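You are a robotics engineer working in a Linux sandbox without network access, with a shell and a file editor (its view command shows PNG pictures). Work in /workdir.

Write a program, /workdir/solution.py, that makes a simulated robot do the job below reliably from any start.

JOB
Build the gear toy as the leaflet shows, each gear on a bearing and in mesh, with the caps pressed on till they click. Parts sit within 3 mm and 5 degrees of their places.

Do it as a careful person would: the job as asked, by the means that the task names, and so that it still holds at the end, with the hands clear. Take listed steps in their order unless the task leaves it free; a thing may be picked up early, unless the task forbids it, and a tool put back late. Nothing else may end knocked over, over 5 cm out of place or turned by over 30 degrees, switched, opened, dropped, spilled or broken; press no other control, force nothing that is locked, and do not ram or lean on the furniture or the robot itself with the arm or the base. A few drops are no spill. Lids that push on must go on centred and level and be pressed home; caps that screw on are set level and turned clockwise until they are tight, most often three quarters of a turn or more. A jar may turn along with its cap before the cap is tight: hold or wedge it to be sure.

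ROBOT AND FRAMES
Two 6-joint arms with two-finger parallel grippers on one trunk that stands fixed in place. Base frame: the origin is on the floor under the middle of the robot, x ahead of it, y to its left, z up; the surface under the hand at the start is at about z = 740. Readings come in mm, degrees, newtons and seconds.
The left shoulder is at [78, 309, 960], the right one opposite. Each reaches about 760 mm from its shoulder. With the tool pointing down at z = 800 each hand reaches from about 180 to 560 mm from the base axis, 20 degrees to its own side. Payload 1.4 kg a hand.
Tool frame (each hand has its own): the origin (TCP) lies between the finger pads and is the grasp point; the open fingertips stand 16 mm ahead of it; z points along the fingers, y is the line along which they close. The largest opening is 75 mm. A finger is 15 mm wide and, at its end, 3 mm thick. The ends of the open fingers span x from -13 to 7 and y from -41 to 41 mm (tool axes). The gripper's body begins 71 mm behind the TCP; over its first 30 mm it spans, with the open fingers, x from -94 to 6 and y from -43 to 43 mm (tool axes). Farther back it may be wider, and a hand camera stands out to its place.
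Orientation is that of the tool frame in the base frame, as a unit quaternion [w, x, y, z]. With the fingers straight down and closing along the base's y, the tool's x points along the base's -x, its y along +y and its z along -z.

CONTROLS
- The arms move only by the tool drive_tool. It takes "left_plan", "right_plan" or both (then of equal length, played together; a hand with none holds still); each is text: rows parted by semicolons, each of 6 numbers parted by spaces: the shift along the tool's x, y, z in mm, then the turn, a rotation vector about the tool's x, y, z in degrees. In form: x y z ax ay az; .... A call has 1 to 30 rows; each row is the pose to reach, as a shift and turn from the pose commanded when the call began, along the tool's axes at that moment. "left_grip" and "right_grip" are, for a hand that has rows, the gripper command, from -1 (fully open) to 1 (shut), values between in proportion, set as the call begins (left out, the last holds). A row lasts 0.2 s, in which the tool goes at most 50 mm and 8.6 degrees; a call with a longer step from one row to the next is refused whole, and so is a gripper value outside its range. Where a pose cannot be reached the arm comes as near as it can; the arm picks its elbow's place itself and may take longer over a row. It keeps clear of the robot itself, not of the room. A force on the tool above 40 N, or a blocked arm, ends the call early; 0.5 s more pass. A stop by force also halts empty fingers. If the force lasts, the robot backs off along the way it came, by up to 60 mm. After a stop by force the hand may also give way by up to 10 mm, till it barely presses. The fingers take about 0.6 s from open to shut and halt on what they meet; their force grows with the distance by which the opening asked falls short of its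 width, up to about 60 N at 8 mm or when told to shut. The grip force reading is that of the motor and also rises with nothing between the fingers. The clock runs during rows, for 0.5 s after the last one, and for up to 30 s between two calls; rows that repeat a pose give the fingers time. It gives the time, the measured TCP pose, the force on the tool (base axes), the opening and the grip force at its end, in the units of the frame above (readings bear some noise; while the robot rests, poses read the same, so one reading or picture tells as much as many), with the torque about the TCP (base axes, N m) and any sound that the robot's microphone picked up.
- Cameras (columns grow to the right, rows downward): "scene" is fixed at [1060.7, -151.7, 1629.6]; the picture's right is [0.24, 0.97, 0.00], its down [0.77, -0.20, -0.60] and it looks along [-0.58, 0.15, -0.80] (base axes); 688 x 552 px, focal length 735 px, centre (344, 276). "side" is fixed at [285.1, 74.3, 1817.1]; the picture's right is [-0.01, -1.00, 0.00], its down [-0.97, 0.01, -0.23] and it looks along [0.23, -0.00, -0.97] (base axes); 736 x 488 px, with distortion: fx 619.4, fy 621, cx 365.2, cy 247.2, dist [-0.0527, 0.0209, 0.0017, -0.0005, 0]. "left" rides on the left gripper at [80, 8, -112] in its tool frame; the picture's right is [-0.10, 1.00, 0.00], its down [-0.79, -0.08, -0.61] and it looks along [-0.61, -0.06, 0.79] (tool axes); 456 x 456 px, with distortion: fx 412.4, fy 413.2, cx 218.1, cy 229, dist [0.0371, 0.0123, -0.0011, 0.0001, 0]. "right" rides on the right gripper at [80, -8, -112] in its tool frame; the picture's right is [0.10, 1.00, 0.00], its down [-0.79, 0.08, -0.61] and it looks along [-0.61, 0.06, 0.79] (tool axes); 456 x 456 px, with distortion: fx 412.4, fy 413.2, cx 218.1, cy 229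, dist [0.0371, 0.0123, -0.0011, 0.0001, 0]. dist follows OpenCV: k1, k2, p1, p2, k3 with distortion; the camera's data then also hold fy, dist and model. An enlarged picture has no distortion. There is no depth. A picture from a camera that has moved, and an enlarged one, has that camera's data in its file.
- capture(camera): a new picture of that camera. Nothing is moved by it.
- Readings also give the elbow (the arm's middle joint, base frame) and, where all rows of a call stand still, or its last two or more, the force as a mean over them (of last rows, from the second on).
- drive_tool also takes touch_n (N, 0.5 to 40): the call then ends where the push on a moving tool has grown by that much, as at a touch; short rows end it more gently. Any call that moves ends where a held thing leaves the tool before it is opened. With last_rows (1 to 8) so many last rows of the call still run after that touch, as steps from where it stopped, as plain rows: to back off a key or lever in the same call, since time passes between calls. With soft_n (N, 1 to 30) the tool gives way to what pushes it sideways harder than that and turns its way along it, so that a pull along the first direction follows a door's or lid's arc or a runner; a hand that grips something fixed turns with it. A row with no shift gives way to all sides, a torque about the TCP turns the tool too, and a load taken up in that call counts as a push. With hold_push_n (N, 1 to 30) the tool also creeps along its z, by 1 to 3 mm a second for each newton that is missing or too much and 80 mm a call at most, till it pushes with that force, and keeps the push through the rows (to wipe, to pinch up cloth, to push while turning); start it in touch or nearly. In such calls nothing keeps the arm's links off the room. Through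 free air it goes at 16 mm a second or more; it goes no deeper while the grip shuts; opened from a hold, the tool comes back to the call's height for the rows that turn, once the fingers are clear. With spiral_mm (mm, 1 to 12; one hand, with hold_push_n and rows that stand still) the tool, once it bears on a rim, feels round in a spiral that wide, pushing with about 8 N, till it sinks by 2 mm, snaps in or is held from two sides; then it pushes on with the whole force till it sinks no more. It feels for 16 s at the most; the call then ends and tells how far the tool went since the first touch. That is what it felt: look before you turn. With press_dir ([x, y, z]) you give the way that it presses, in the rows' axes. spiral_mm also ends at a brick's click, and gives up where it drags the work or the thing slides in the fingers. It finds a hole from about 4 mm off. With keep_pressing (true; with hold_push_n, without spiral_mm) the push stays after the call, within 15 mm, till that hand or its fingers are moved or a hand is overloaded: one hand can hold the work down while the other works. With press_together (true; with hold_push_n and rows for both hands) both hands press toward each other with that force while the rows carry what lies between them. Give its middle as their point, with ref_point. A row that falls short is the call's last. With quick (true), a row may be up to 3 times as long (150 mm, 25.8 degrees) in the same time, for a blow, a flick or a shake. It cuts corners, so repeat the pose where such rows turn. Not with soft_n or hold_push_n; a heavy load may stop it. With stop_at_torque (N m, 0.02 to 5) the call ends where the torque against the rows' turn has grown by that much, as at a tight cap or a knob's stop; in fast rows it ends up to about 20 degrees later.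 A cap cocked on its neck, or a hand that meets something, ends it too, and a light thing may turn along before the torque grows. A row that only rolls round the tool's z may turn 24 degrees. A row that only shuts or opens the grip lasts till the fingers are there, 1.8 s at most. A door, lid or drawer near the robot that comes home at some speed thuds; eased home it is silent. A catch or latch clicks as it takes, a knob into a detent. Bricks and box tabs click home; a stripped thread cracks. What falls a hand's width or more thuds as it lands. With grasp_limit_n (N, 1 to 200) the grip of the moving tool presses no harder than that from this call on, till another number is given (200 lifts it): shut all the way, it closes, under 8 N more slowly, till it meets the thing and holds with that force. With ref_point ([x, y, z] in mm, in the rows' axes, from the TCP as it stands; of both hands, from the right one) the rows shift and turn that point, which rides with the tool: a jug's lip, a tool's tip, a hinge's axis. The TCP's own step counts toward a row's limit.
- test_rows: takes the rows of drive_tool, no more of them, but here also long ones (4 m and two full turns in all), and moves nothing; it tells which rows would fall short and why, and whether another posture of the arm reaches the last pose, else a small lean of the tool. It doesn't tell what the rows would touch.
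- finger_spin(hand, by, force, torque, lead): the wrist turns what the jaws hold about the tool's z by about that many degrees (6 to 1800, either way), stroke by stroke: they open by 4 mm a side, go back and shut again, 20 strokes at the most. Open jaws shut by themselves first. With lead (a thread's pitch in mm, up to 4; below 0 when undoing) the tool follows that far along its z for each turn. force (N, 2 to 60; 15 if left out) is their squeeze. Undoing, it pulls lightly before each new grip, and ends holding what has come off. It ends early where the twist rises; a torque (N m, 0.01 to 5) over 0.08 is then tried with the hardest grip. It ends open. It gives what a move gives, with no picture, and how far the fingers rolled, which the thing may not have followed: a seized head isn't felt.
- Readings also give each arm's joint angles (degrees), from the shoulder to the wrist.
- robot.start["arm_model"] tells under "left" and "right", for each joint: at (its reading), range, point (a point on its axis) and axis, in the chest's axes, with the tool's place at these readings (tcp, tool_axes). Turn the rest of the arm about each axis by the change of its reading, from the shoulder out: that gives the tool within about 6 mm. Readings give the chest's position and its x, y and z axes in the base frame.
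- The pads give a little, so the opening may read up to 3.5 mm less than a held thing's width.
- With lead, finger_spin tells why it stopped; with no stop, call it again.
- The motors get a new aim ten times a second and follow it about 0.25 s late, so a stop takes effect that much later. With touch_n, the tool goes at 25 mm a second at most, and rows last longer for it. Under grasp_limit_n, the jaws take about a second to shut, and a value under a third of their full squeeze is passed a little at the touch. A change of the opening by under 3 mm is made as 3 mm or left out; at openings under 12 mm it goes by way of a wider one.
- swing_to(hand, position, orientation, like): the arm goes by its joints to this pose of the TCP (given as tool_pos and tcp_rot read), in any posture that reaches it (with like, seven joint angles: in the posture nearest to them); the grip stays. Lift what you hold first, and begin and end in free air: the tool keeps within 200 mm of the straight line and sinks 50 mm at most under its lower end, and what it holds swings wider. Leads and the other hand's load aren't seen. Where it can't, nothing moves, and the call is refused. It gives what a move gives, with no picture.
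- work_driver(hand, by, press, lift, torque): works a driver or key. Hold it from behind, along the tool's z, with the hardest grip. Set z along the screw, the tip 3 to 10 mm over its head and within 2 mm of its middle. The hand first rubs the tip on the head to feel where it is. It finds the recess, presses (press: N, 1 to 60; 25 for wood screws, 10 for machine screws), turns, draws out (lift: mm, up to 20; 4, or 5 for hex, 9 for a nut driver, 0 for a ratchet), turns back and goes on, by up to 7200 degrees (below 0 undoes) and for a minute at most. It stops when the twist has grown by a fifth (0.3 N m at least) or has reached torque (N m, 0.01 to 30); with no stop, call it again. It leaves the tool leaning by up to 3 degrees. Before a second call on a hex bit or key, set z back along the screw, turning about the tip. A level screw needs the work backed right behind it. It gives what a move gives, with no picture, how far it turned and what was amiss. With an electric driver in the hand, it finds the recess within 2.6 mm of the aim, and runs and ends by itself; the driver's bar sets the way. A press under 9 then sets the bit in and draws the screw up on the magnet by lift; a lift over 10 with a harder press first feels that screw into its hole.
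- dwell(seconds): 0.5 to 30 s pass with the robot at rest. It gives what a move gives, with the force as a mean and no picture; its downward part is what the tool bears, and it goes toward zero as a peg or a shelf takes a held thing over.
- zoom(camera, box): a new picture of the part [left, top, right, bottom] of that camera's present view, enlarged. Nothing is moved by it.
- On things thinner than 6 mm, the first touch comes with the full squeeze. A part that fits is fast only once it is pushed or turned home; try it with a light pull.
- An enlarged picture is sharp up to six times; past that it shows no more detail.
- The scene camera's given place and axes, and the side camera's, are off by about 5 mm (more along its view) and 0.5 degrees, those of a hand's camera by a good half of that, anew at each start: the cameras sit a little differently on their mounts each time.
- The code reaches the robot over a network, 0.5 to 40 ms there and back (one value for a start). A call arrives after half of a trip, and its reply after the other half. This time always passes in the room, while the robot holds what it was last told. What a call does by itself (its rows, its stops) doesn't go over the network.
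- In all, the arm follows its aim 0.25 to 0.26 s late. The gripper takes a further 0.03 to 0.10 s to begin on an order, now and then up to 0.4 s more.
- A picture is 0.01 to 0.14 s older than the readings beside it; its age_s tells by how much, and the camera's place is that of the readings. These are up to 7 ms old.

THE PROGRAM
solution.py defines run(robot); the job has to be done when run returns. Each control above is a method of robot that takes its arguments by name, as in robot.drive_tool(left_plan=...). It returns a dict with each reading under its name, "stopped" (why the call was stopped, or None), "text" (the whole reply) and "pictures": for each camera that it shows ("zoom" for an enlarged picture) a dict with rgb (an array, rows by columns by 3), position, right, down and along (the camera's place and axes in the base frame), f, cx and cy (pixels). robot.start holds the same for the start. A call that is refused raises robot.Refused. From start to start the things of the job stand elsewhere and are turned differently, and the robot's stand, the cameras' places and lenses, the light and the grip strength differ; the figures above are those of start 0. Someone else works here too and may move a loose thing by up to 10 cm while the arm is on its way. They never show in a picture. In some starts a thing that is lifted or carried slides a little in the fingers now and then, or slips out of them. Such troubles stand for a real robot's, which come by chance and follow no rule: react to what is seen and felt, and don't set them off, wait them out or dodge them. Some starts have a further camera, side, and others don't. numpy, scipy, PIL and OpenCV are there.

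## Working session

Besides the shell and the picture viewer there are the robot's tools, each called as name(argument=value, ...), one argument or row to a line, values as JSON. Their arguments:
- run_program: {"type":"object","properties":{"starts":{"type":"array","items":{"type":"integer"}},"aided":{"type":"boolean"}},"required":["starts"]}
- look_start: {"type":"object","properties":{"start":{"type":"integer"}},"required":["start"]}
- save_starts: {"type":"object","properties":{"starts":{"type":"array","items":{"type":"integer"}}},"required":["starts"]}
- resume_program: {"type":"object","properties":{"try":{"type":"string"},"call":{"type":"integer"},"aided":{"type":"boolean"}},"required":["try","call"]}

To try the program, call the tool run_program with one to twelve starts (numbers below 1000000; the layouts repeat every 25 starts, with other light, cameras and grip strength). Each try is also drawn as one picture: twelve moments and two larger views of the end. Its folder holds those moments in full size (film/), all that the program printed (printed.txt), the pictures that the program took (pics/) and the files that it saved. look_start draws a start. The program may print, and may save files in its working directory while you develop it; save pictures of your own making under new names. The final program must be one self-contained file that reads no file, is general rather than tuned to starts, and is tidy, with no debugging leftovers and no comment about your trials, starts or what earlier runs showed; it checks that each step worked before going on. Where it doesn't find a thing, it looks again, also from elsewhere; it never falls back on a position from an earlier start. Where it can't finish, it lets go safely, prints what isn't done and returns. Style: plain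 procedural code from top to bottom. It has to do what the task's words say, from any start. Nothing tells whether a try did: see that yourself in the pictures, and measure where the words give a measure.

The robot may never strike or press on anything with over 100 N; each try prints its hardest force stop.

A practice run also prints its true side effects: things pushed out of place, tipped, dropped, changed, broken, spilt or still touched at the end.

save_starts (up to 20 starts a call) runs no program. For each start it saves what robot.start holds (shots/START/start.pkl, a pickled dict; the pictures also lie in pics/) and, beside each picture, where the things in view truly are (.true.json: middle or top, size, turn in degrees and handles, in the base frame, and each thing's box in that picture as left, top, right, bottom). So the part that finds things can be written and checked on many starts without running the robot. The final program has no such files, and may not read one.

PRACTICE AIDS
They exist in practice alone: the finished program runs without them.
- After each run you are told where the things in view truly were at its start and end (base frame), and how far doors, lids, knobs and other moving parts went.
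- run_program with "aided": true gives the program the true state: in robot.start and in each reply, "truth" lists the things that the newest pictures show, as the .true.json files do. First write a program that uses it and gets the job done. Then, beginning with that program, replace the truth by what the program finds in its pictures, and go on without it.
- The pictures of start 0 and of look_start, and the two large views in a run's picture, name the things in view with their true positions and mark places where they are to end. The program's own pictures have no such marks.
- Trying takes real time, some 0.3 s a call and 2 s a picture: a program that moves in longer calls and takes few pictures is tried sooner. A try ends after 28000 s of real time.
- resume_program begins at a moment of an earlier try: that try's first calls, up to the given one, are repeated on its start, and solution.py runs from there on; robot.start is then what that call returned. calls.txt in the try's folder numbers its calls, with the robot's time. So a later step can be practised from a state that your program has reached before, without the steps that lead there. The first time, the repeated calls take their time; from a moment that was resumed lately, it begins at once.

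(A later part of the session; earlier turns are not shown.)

View /workdir/runs/002_start0/pics/001_zoom.png

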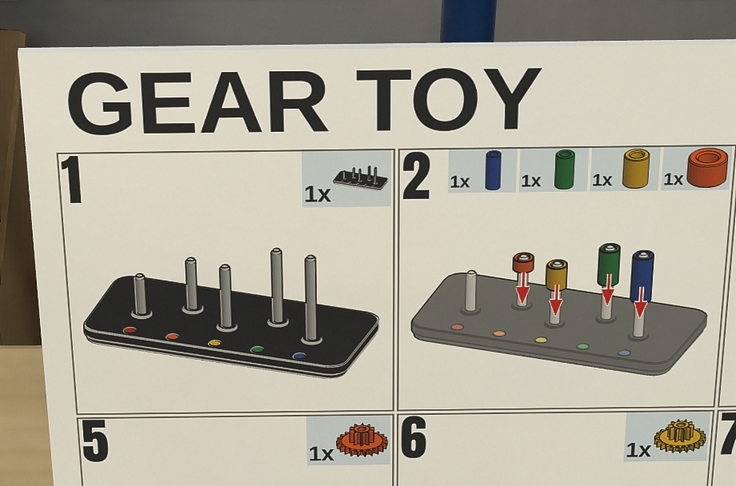

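View /workdir/runs/002_start0/pics/002_zoom.png

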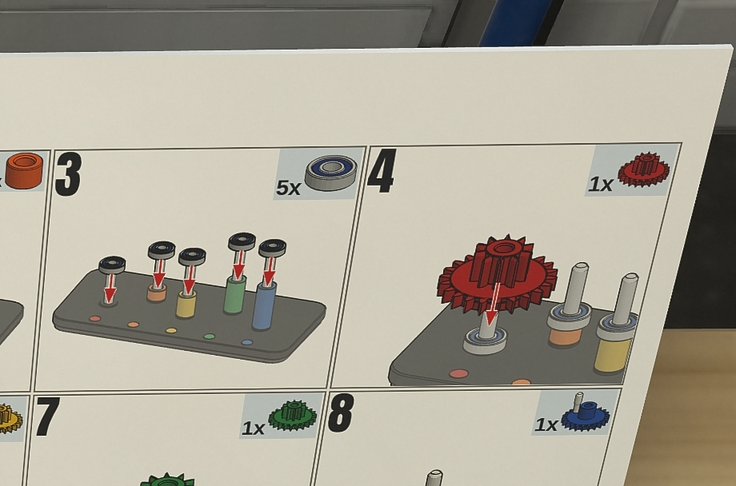

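View /workdir/runs/002_start0/pics/003_zoom.png

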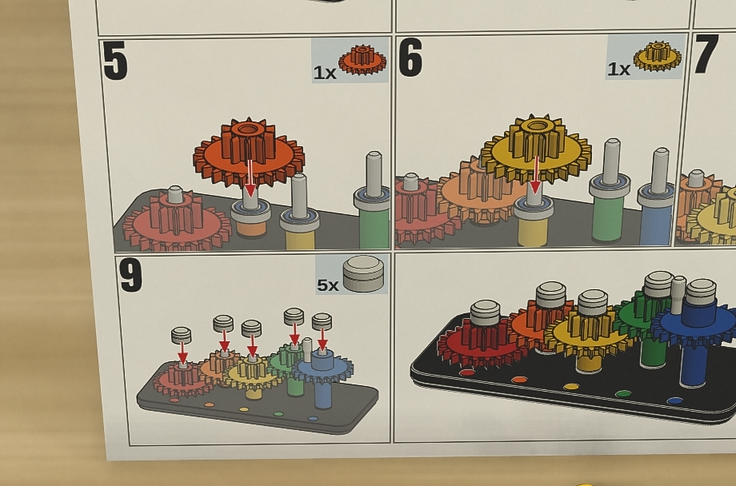

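View /workdir/runs/002_start0/pics/004_zoom.png

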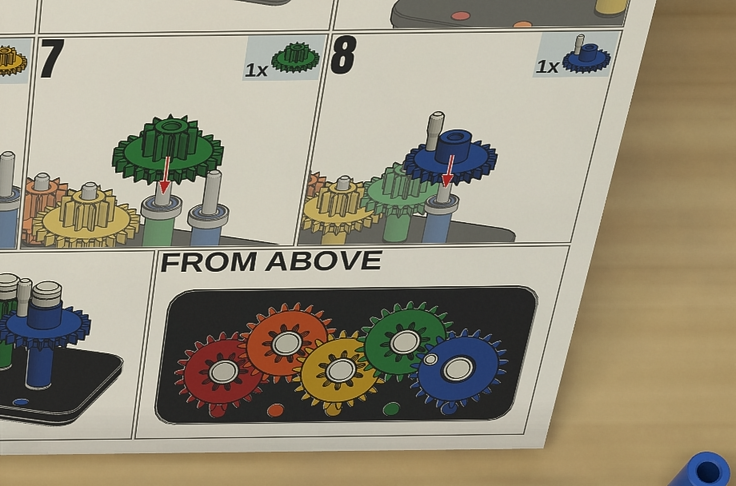

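View /workdir/runs/002_start0/pics/005_zoom.png

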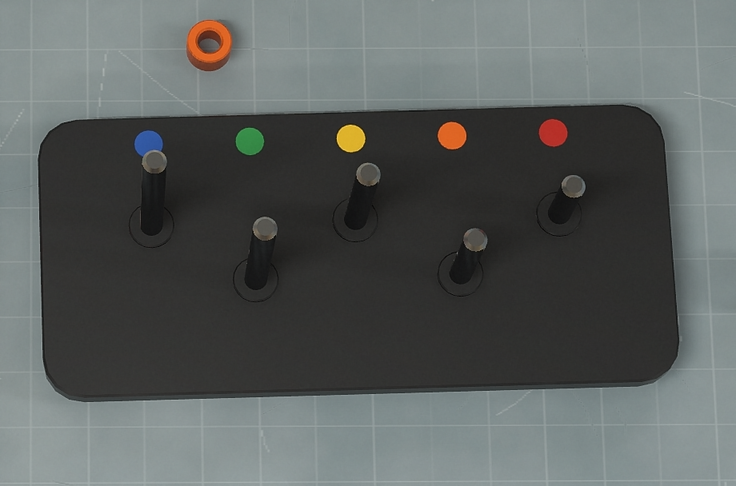

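View /workdir/runs/002_start0/pics/006_zoom.png

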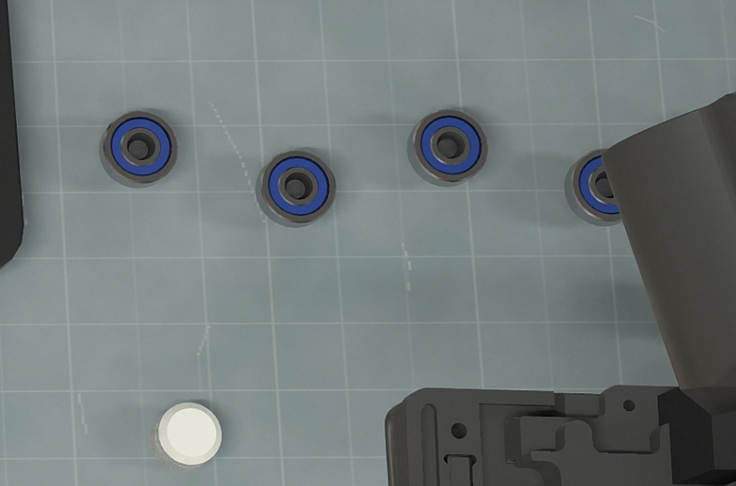

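View /workdir/runs/002_start0/pics/007_zoom.png

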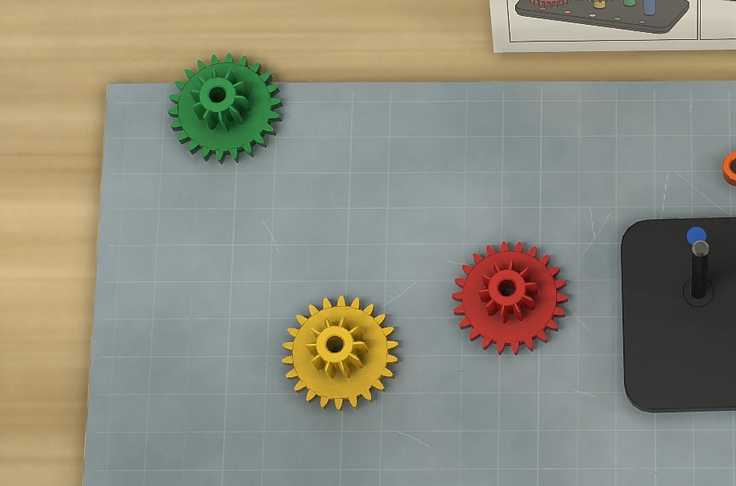

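View /workdir/runs/002_start0/pics/008_zoom.png

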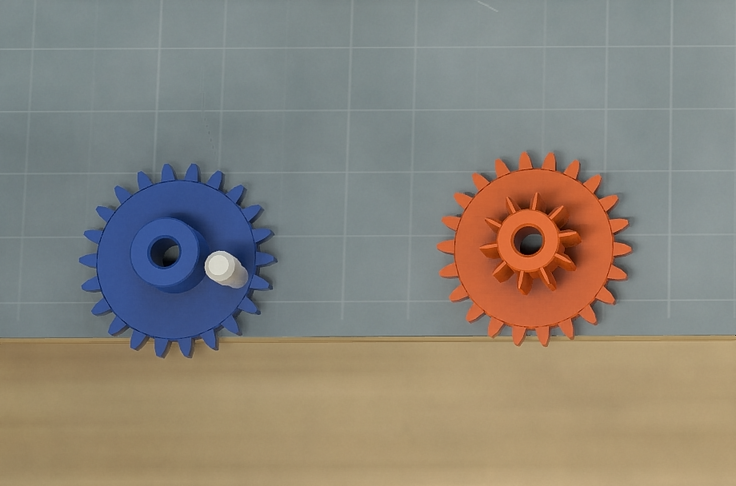

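View /workdir/runs/002_start0/pics/009_zoom.png

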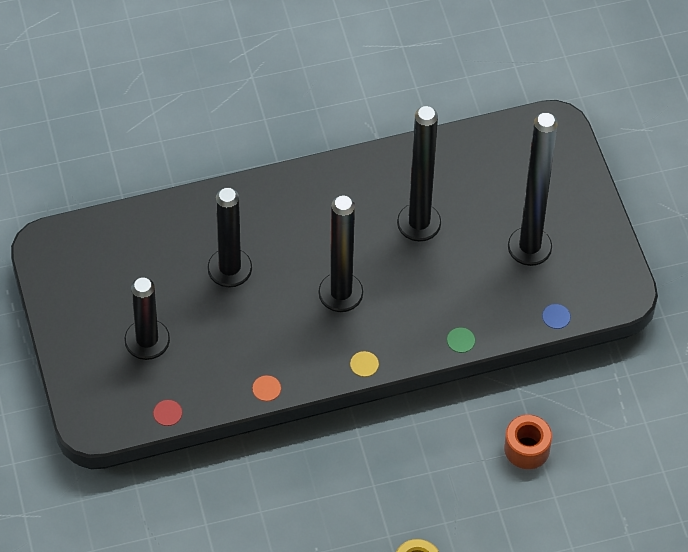

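View /workdir/runs/002_start0/film.png

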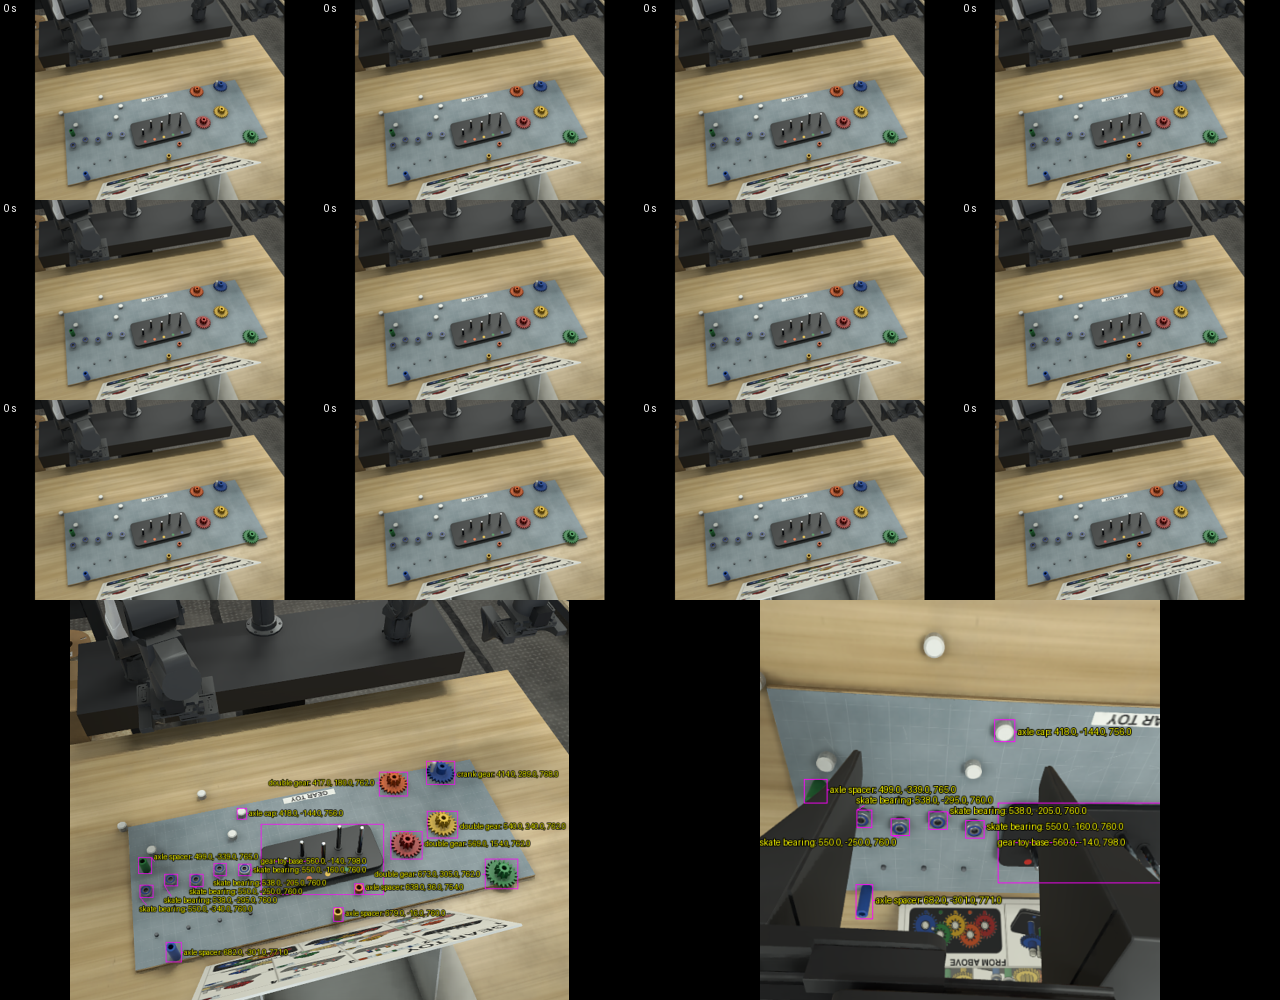

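```bash
cd /workdir; cat > mont.py <<'EOF'
import sys,pickle,numpy as np
from PIL import Image
def mont(ims,cols,out,scale=1):
    ims=[Image.fromarray(i) if isinstance(i,np.ndarray) else i for i in ims]
    if scale!=1: ims=[i.resize((int(i.width*scale),int(i.height*scale)),Image.LANCZOS) for i in ims]
    w=max(i.width for i in ims);h=max(i.height for i in ims)
    rows=(len(ims)+cols-1)//cols
    M=Image.new('RGB',(w*cols,h*rows))
    for k,i in enumerate(ims): M.paste(i,((k%cols)*w,(k//cols)*h))
    M.save(out)
EOF
python3 -c "
from mont import *
import json
S=[pickle.load(open(f'shots/{i}/start.pkl','rb')) for i in range(13)]
mont([s['pictures']['scene']['rgb'] for s in S[1:7]],3,'m1.png')
mont([s['pictures']['scene']['rgb'] for s in S[7:13]],3,'m2.png')
for i,s in enumerate(S):
    print(i,list(s['pictures']),s['left_tool_pos'],s['right_tool_pos'],s['chest position'])
    for c,p in s['pictures'].items(): print('    ',c,p['rgb'].shape,p['position'],p['along'],p['f'],p.get('dist'))
"
```

```text
0 ['scene', 'right', 'left', 'side'] [279.6, 432.4, 993.9] [333.6, -210.6, 971.0] [0.0, 0.0, 960.0]
     scene (552, 688, 3) [1060.7 -151.7 1629.6] [-0.5844  0.1476 -0.7979] 735.0 None
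     right (456, 456, 3) [ 252.7 -220.1 1082.8] [ 0.6087  0.0674 -0.7906] 412.4 [ 0.0371  0.0123 -0.0011  0.0001  0.    ]
     left (456, 456, 3) [ 199.8  440.1 1105.3] [ 0.606  -0.051  -0.7939] 412.4 [ 0.0371  0.0123 -0.0011  0.0001  0.    ]
     side (488, 736, 3) [ 285.1   74.3 1817.1] [ 0.2341 -0.0022 -0.9722] 619.4 [-0.0527  0.0209  0.0017 -0.0005  0.    ]
1 ['scene', 'right', 'left', 'side'] [287.5, 172.5, 1019.7] [280.4, -436.1, 969.8] [-0.1, 0.0, 960.0]
     scene (552, 688, 3) [ 278.8 -570.8 1634. ] [ 0.2174  0.6299 -0.7456] 652.0 None
     right (456, 456, 3) [ 201.6 -443.  1082. ] [ 0.6042  0.0507 -0.7952] 412.4 [ 0.0371  0.0123 -0.0011  0.0001  0.    ]
     left (456, 456, 3) [ 206.7  179.2 1130.2] [ 0.6126 -0.0591 -0.7882] 412.4 [ 0.0371  0.0123 -0.0011  0.0001  0.    ]
     side (488, 736, 3) [ 260.7  179.5 1837.4] [ 0.236  -0.0404 -0.9709] 621.7 [-0.0527  0.0209  0.0017 -0.0005  0.    ]
2 ['scene', 'right', 'left', 'side'] [269.7, 53.9, 970.1] [237.4, -486.5, 993.0] [-0.0, -0.1, 960.0]
     scene (552, 688, 3) [ 871.5 -678.  1522.1] [-0.4258  0.6041 -0.6736] 716.6 None
     right (456, 456, 3) [ 157.3 -492.7 1105. ] [ 0.6093  0.0502 -0.7913] 412.4 [ 0.0371  0.0123 -0.0011  0.0001  0.    ]
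     left (456, 456, 3) [ 189.5   62.5 1079.9] [ 0.6179 -0.0655 -0.7835] 412.4 [ 0.0371  0.0123 -0.0011  0.0001  0.    ]
     side (488, 736, 3) [ 218.4    5.1 1856.8] [ 0.1883 -0.0931 -0.9777] 576.6 [-0.0527  0.0209  0.0017 -0.0005  0.    ]
3 ['scene', 'right', 'left', 'side'] [308.1, 128.9, 970.1] [254.1, -471.3, 968.1] [-0.2, 0.2, 959.9]
     scene (552, 688, 3) [ 871.6 -416.8 1691.4] [-0.4252  0.4    -0.8119] 704.0 None
     right (456, 456, 3) [ 173.5 -478.6 1080.2] [ 0.607   0.0511 -0.7931] 412.4 [ 0.0371  0.0123 -0.0011  0.0001  0.    ]
     left (456, 456, 3) [ 226.   139.4 1079.6] [ 0.6099 -0.0686 -0.7895] 412.4 [ 0.0371  0.0123 -0.0011  0.0001  0.    ]
     side (488, 736, 3) [ 185.1   64.2 1808.7] [ 0.2505 -0.1447 -0.9573] 582.8 [-0.0527  0.0209  0.0017 -0.0005  0.    ]
4 ['scene', 'right', 'left', 'side'] [259.4, 81.8, 1019.2] [226.5, -497.9, 969.4] [-0.1, 0.1, 959.8]
     scene (552, 688, 3) [1008.  -656.5 1444.9] [-0.5855  0.5195 -0.6223] 571.4 None
     right (456, 456, 3) [ 146.2 -504.3 1081.7] [ 0.6068  0.0488 -0.7934] 412.4 [ 0.0371  0.0123 -0.0011  0.0001  0.    ]
     left (456, 456, 3) [ 180.6   91.  1130.7] [ 0.6038 -0.0643 -0.7946] 412.4 [ 0.0371  0.0123 -0.0011  0.0001  0.    ]
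     side (488, 736, 3) [ 105.7  -94.7 1786.2] [ 0.3916 -0.0459 -0.919 ] 585.1 [-0.0527  0.0209  0.0017 -0.0005  0.    ]
5 ['scene', 'right', 'left', 'side'] [295.3, 401.0, 968.2] [294.4, -262.8, 970.6] [-0.1, -0.1, 960.0]
     scene (552, 688, 3) [ 100.3 -710.5 1498.9] [ 0.4093  0.5614 -0.7192] 566.0 None
     right (456, 456, 3) [ 214.9 -272.4 1082.5] [ 0.609   0.0662 -0.7904] 412.4 [ 0.0371  0.0123 -0.0011  0.0001  0.    ]
     left (456, 456, 3) [ 214.7  407.5 1079.3] [ 0.6024 -0.0527 -0.7965] 412.4 [ 0.0371  0.0123 -0.0011  0.0001  0.    ]
     side (488, 736, 3) [ 728.7 -205.  1837.8] [-0.2697  0.1036 -0.9574] 569.5 [-0.0527  0.0209  0.0017 -0.0005  0.    ]
6 ['scene', 'right', 'left', 'side'] [315.8, 108.9, 970.0] [235.0, -487.8, 969.7] [-0.2, 0.1, 959.9]
     scene (552, 688, 3) [ 787.9 -579.5 1655.3] [-0.2967  0.5187 -0.8019] 706.4 None
     right (456, 456, 3) [ 154.4 -493.8 1082. ] [ 0.6073  0.0484 -0.793 ] 412.4 [ 0.0371  0.0123 -0.0011  0.0001  0.    ]
     left (456, 456, 3) [ 236.2  119.3 1080.7] [ 0.6106 -0.0689 -0.789 ] 412.4 [ 0.0371  0.0123 -0.0011  0.0001  0.    ]
     side (488, 736, 3) [ 155.1  102.8 1818.4] [ 0.3425 -0.138  -0.9293] 621.7 [-0.0527  0.0209  0.0017 -0.0005  0.    ]
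7 ['scene', 'right', 'left', 'side'] [269.0, 448.0, 997.7] [251.5, -474.0, 1003.4] [0.2, -0.0, 959.9]
     scene (552, 688, 3) [1125.1 -522.6 1438.5] [-0.6826  0.4151 -0.6015] 573.6 None
     right (456, 456, 3) [ 171.  -481.1 1115.4] [ 0.6088  0.0491 -0.7917] 412.4 [ 0.0371  0.0123 -0.0011  0.0001  0.    ]
     left (456, 456, 3) [ 188.2  455.4 1108.4] [ 0.6106 -0.0498 -0.7903] 412.4 [ 0.0371  0.0123 -0.0011  0.0001  0.    ]
     side (488, 736, 3) [ 139.3    4.5 1837.5] [ 0.3294 -0.0332 -0.9436] 497.0 [-0.0527  0.0209  0.0017 -0.0005  0.    ]
8 ['scene', 'right', 'left', 'side'] [321.8, 87.5, 971.3] [335.2, -208.9, 971.1] [0.1, 0.1, 960.1]
     scene (552, 688, 3) [1115.5 -200.6 1572.8] [-0.6475  0.1688 -0.7432] 630.9 None
     right (456, 456, 3) [ 254.1 -217.9 1082.7] [ 0.6102  0.0667 -0.7894] 412.4 [ 0.0371  0.0123 -0.0011  0.0001  0.    ]
     left (456, 456, 3) [ 242.2   97.9 1082. ] [ 0.6068 -0.0696 -0.7919] 412.4 [ 0.0371  0.0123 -0.0011  0.0001  0.    ]
     side (488, 736, 3) [ 255.5   68.8 1801.2] [ 0.2602 -0.0763 -0.9625] 597.4 [-0.0527  0.0209  0.0017 -0.0005  0.    ]
9 ['scene', 'right', 'left', 'side'] [310.8, 121.3, 970.0] [260.6, -463.5, 968.3] [-0.1, 0.1, 959.9]
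     scene (552, 688, 3) [ 562.1 -633.6 1652.4] [-0.0927  0.5973 -0.7967] 641.5 None
     right (456, 456, 3) [ 180.6 -470.5 1080.4] [ 0.6095  0.0481 -0.7914] 412.4 [ 0.0371  0.0123 -0.0011  0.0001  0.    ]
     left (456, 456, 3) [ 229.5  130.3 1080.7] [ 0.6107 -0.0705 -0.7888] 412.4 [ 0.0371  0.0123 -0.0011  0.0001  0.    ]
     side (488, 736, 3) [ 276.6  216.7 1854. ] [ 0.1803 -0.1374 -0.974 ] 598.3 [-0.0527  0.0209  0.0017 -0.0005  0.    ]
10 ['scene', 'right', 'left', 'side'] [277.2, 437.0, 967.7] [241.0, -482.5, 969.1] [-0.1, -0.0, 959.9]
     scene (552, 688, 3) [ 186.2 -598.2 1648.4] [ 0.3194  0.5571 -0.7666] 758.3 None
     right (456, 456, 3) [ 161.8 -489.6 1081. ] [ 0.6088  0.0504 -0.7917] 412.4 [ 0.0371  0.0123 -0.0011  0.0001  0.    ]
     left (456, 456, 3) [ 196.3  442.3 1078.6] [ 0.6104 -0.0495 -0.7906] 412.4 [ 0.0371  0.0123 -0.0011  0.0001  0.    ]
     side (488, 736, 3) [ 221.   169.4 1842. ] [ 0.2597 -0.1412 -0.9553] 613.9 [-0.0527  0.0209  0.0017 -0.0005  0.    ]
11 ['scene', 'right', 'left', 'side'] [272.6, 26.6, 970.0] [359.5, -308.5, 969.8] [0.2, 0.1, 959.9]
     scene (552, 688, 3) [ 943.9 -644.4 1376. ] [-0.4907  0.6067 -0.6254] 655.4 None
     right (456, 456, 3) [ 277.9 -317.8 1081. ] [ 0.6163  0.0657 -0.7847] 412.4 [ 0.0371  0.0123 -0.0011  0.0001  0.    ]
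     left (456, 456, 3) [ 191.6   35.9 1080.3] [ 0.6137 -0.0633 -0.7869] 412.4 [ 0.0371  0.0123 -0.0011  0.0001  0.    ]
     side (488, 736, 3) [ 207.5  114.9 1757.2] [ 0.3257 -0.1501 -0.9335] 580.7 [-0.0527  0.0209  0.0017 -0.0005  0.    ]
12 ['scene', 'right', 'left', 'side'] [309.4, 124.6, 970.3] [256.5, -462.9, 1009.8] [0.2, 0.1, 959.8]
     scene (552, 688, 3) [1113.8  480.8 1453.3] [-0.6642 -0.4202 -0.6183] 753.2 None
     right (456, 456, 3) [ 177.2 -468.9 1122. ] [ 0.6076  0.0493 -0.7926] 412.4 [ 0.0371  0.0123 -0.0011  0.0001  0.    ]
     left (456, 456, 3) [ 229.3  132.5 1081.1] [ 0.6062 -0.0672 -0.7924] 412.4 [ 0.0371  0.0123 -0.0011  0.0001  0.    ]
     side (488, 736, 3) [ 290.5  209.9 1837.3] [ 0.1801 -0.1892 -0.9653] 578.0 [-0.0527  0.0209  0.0017 -0.0005  0.    ]
```

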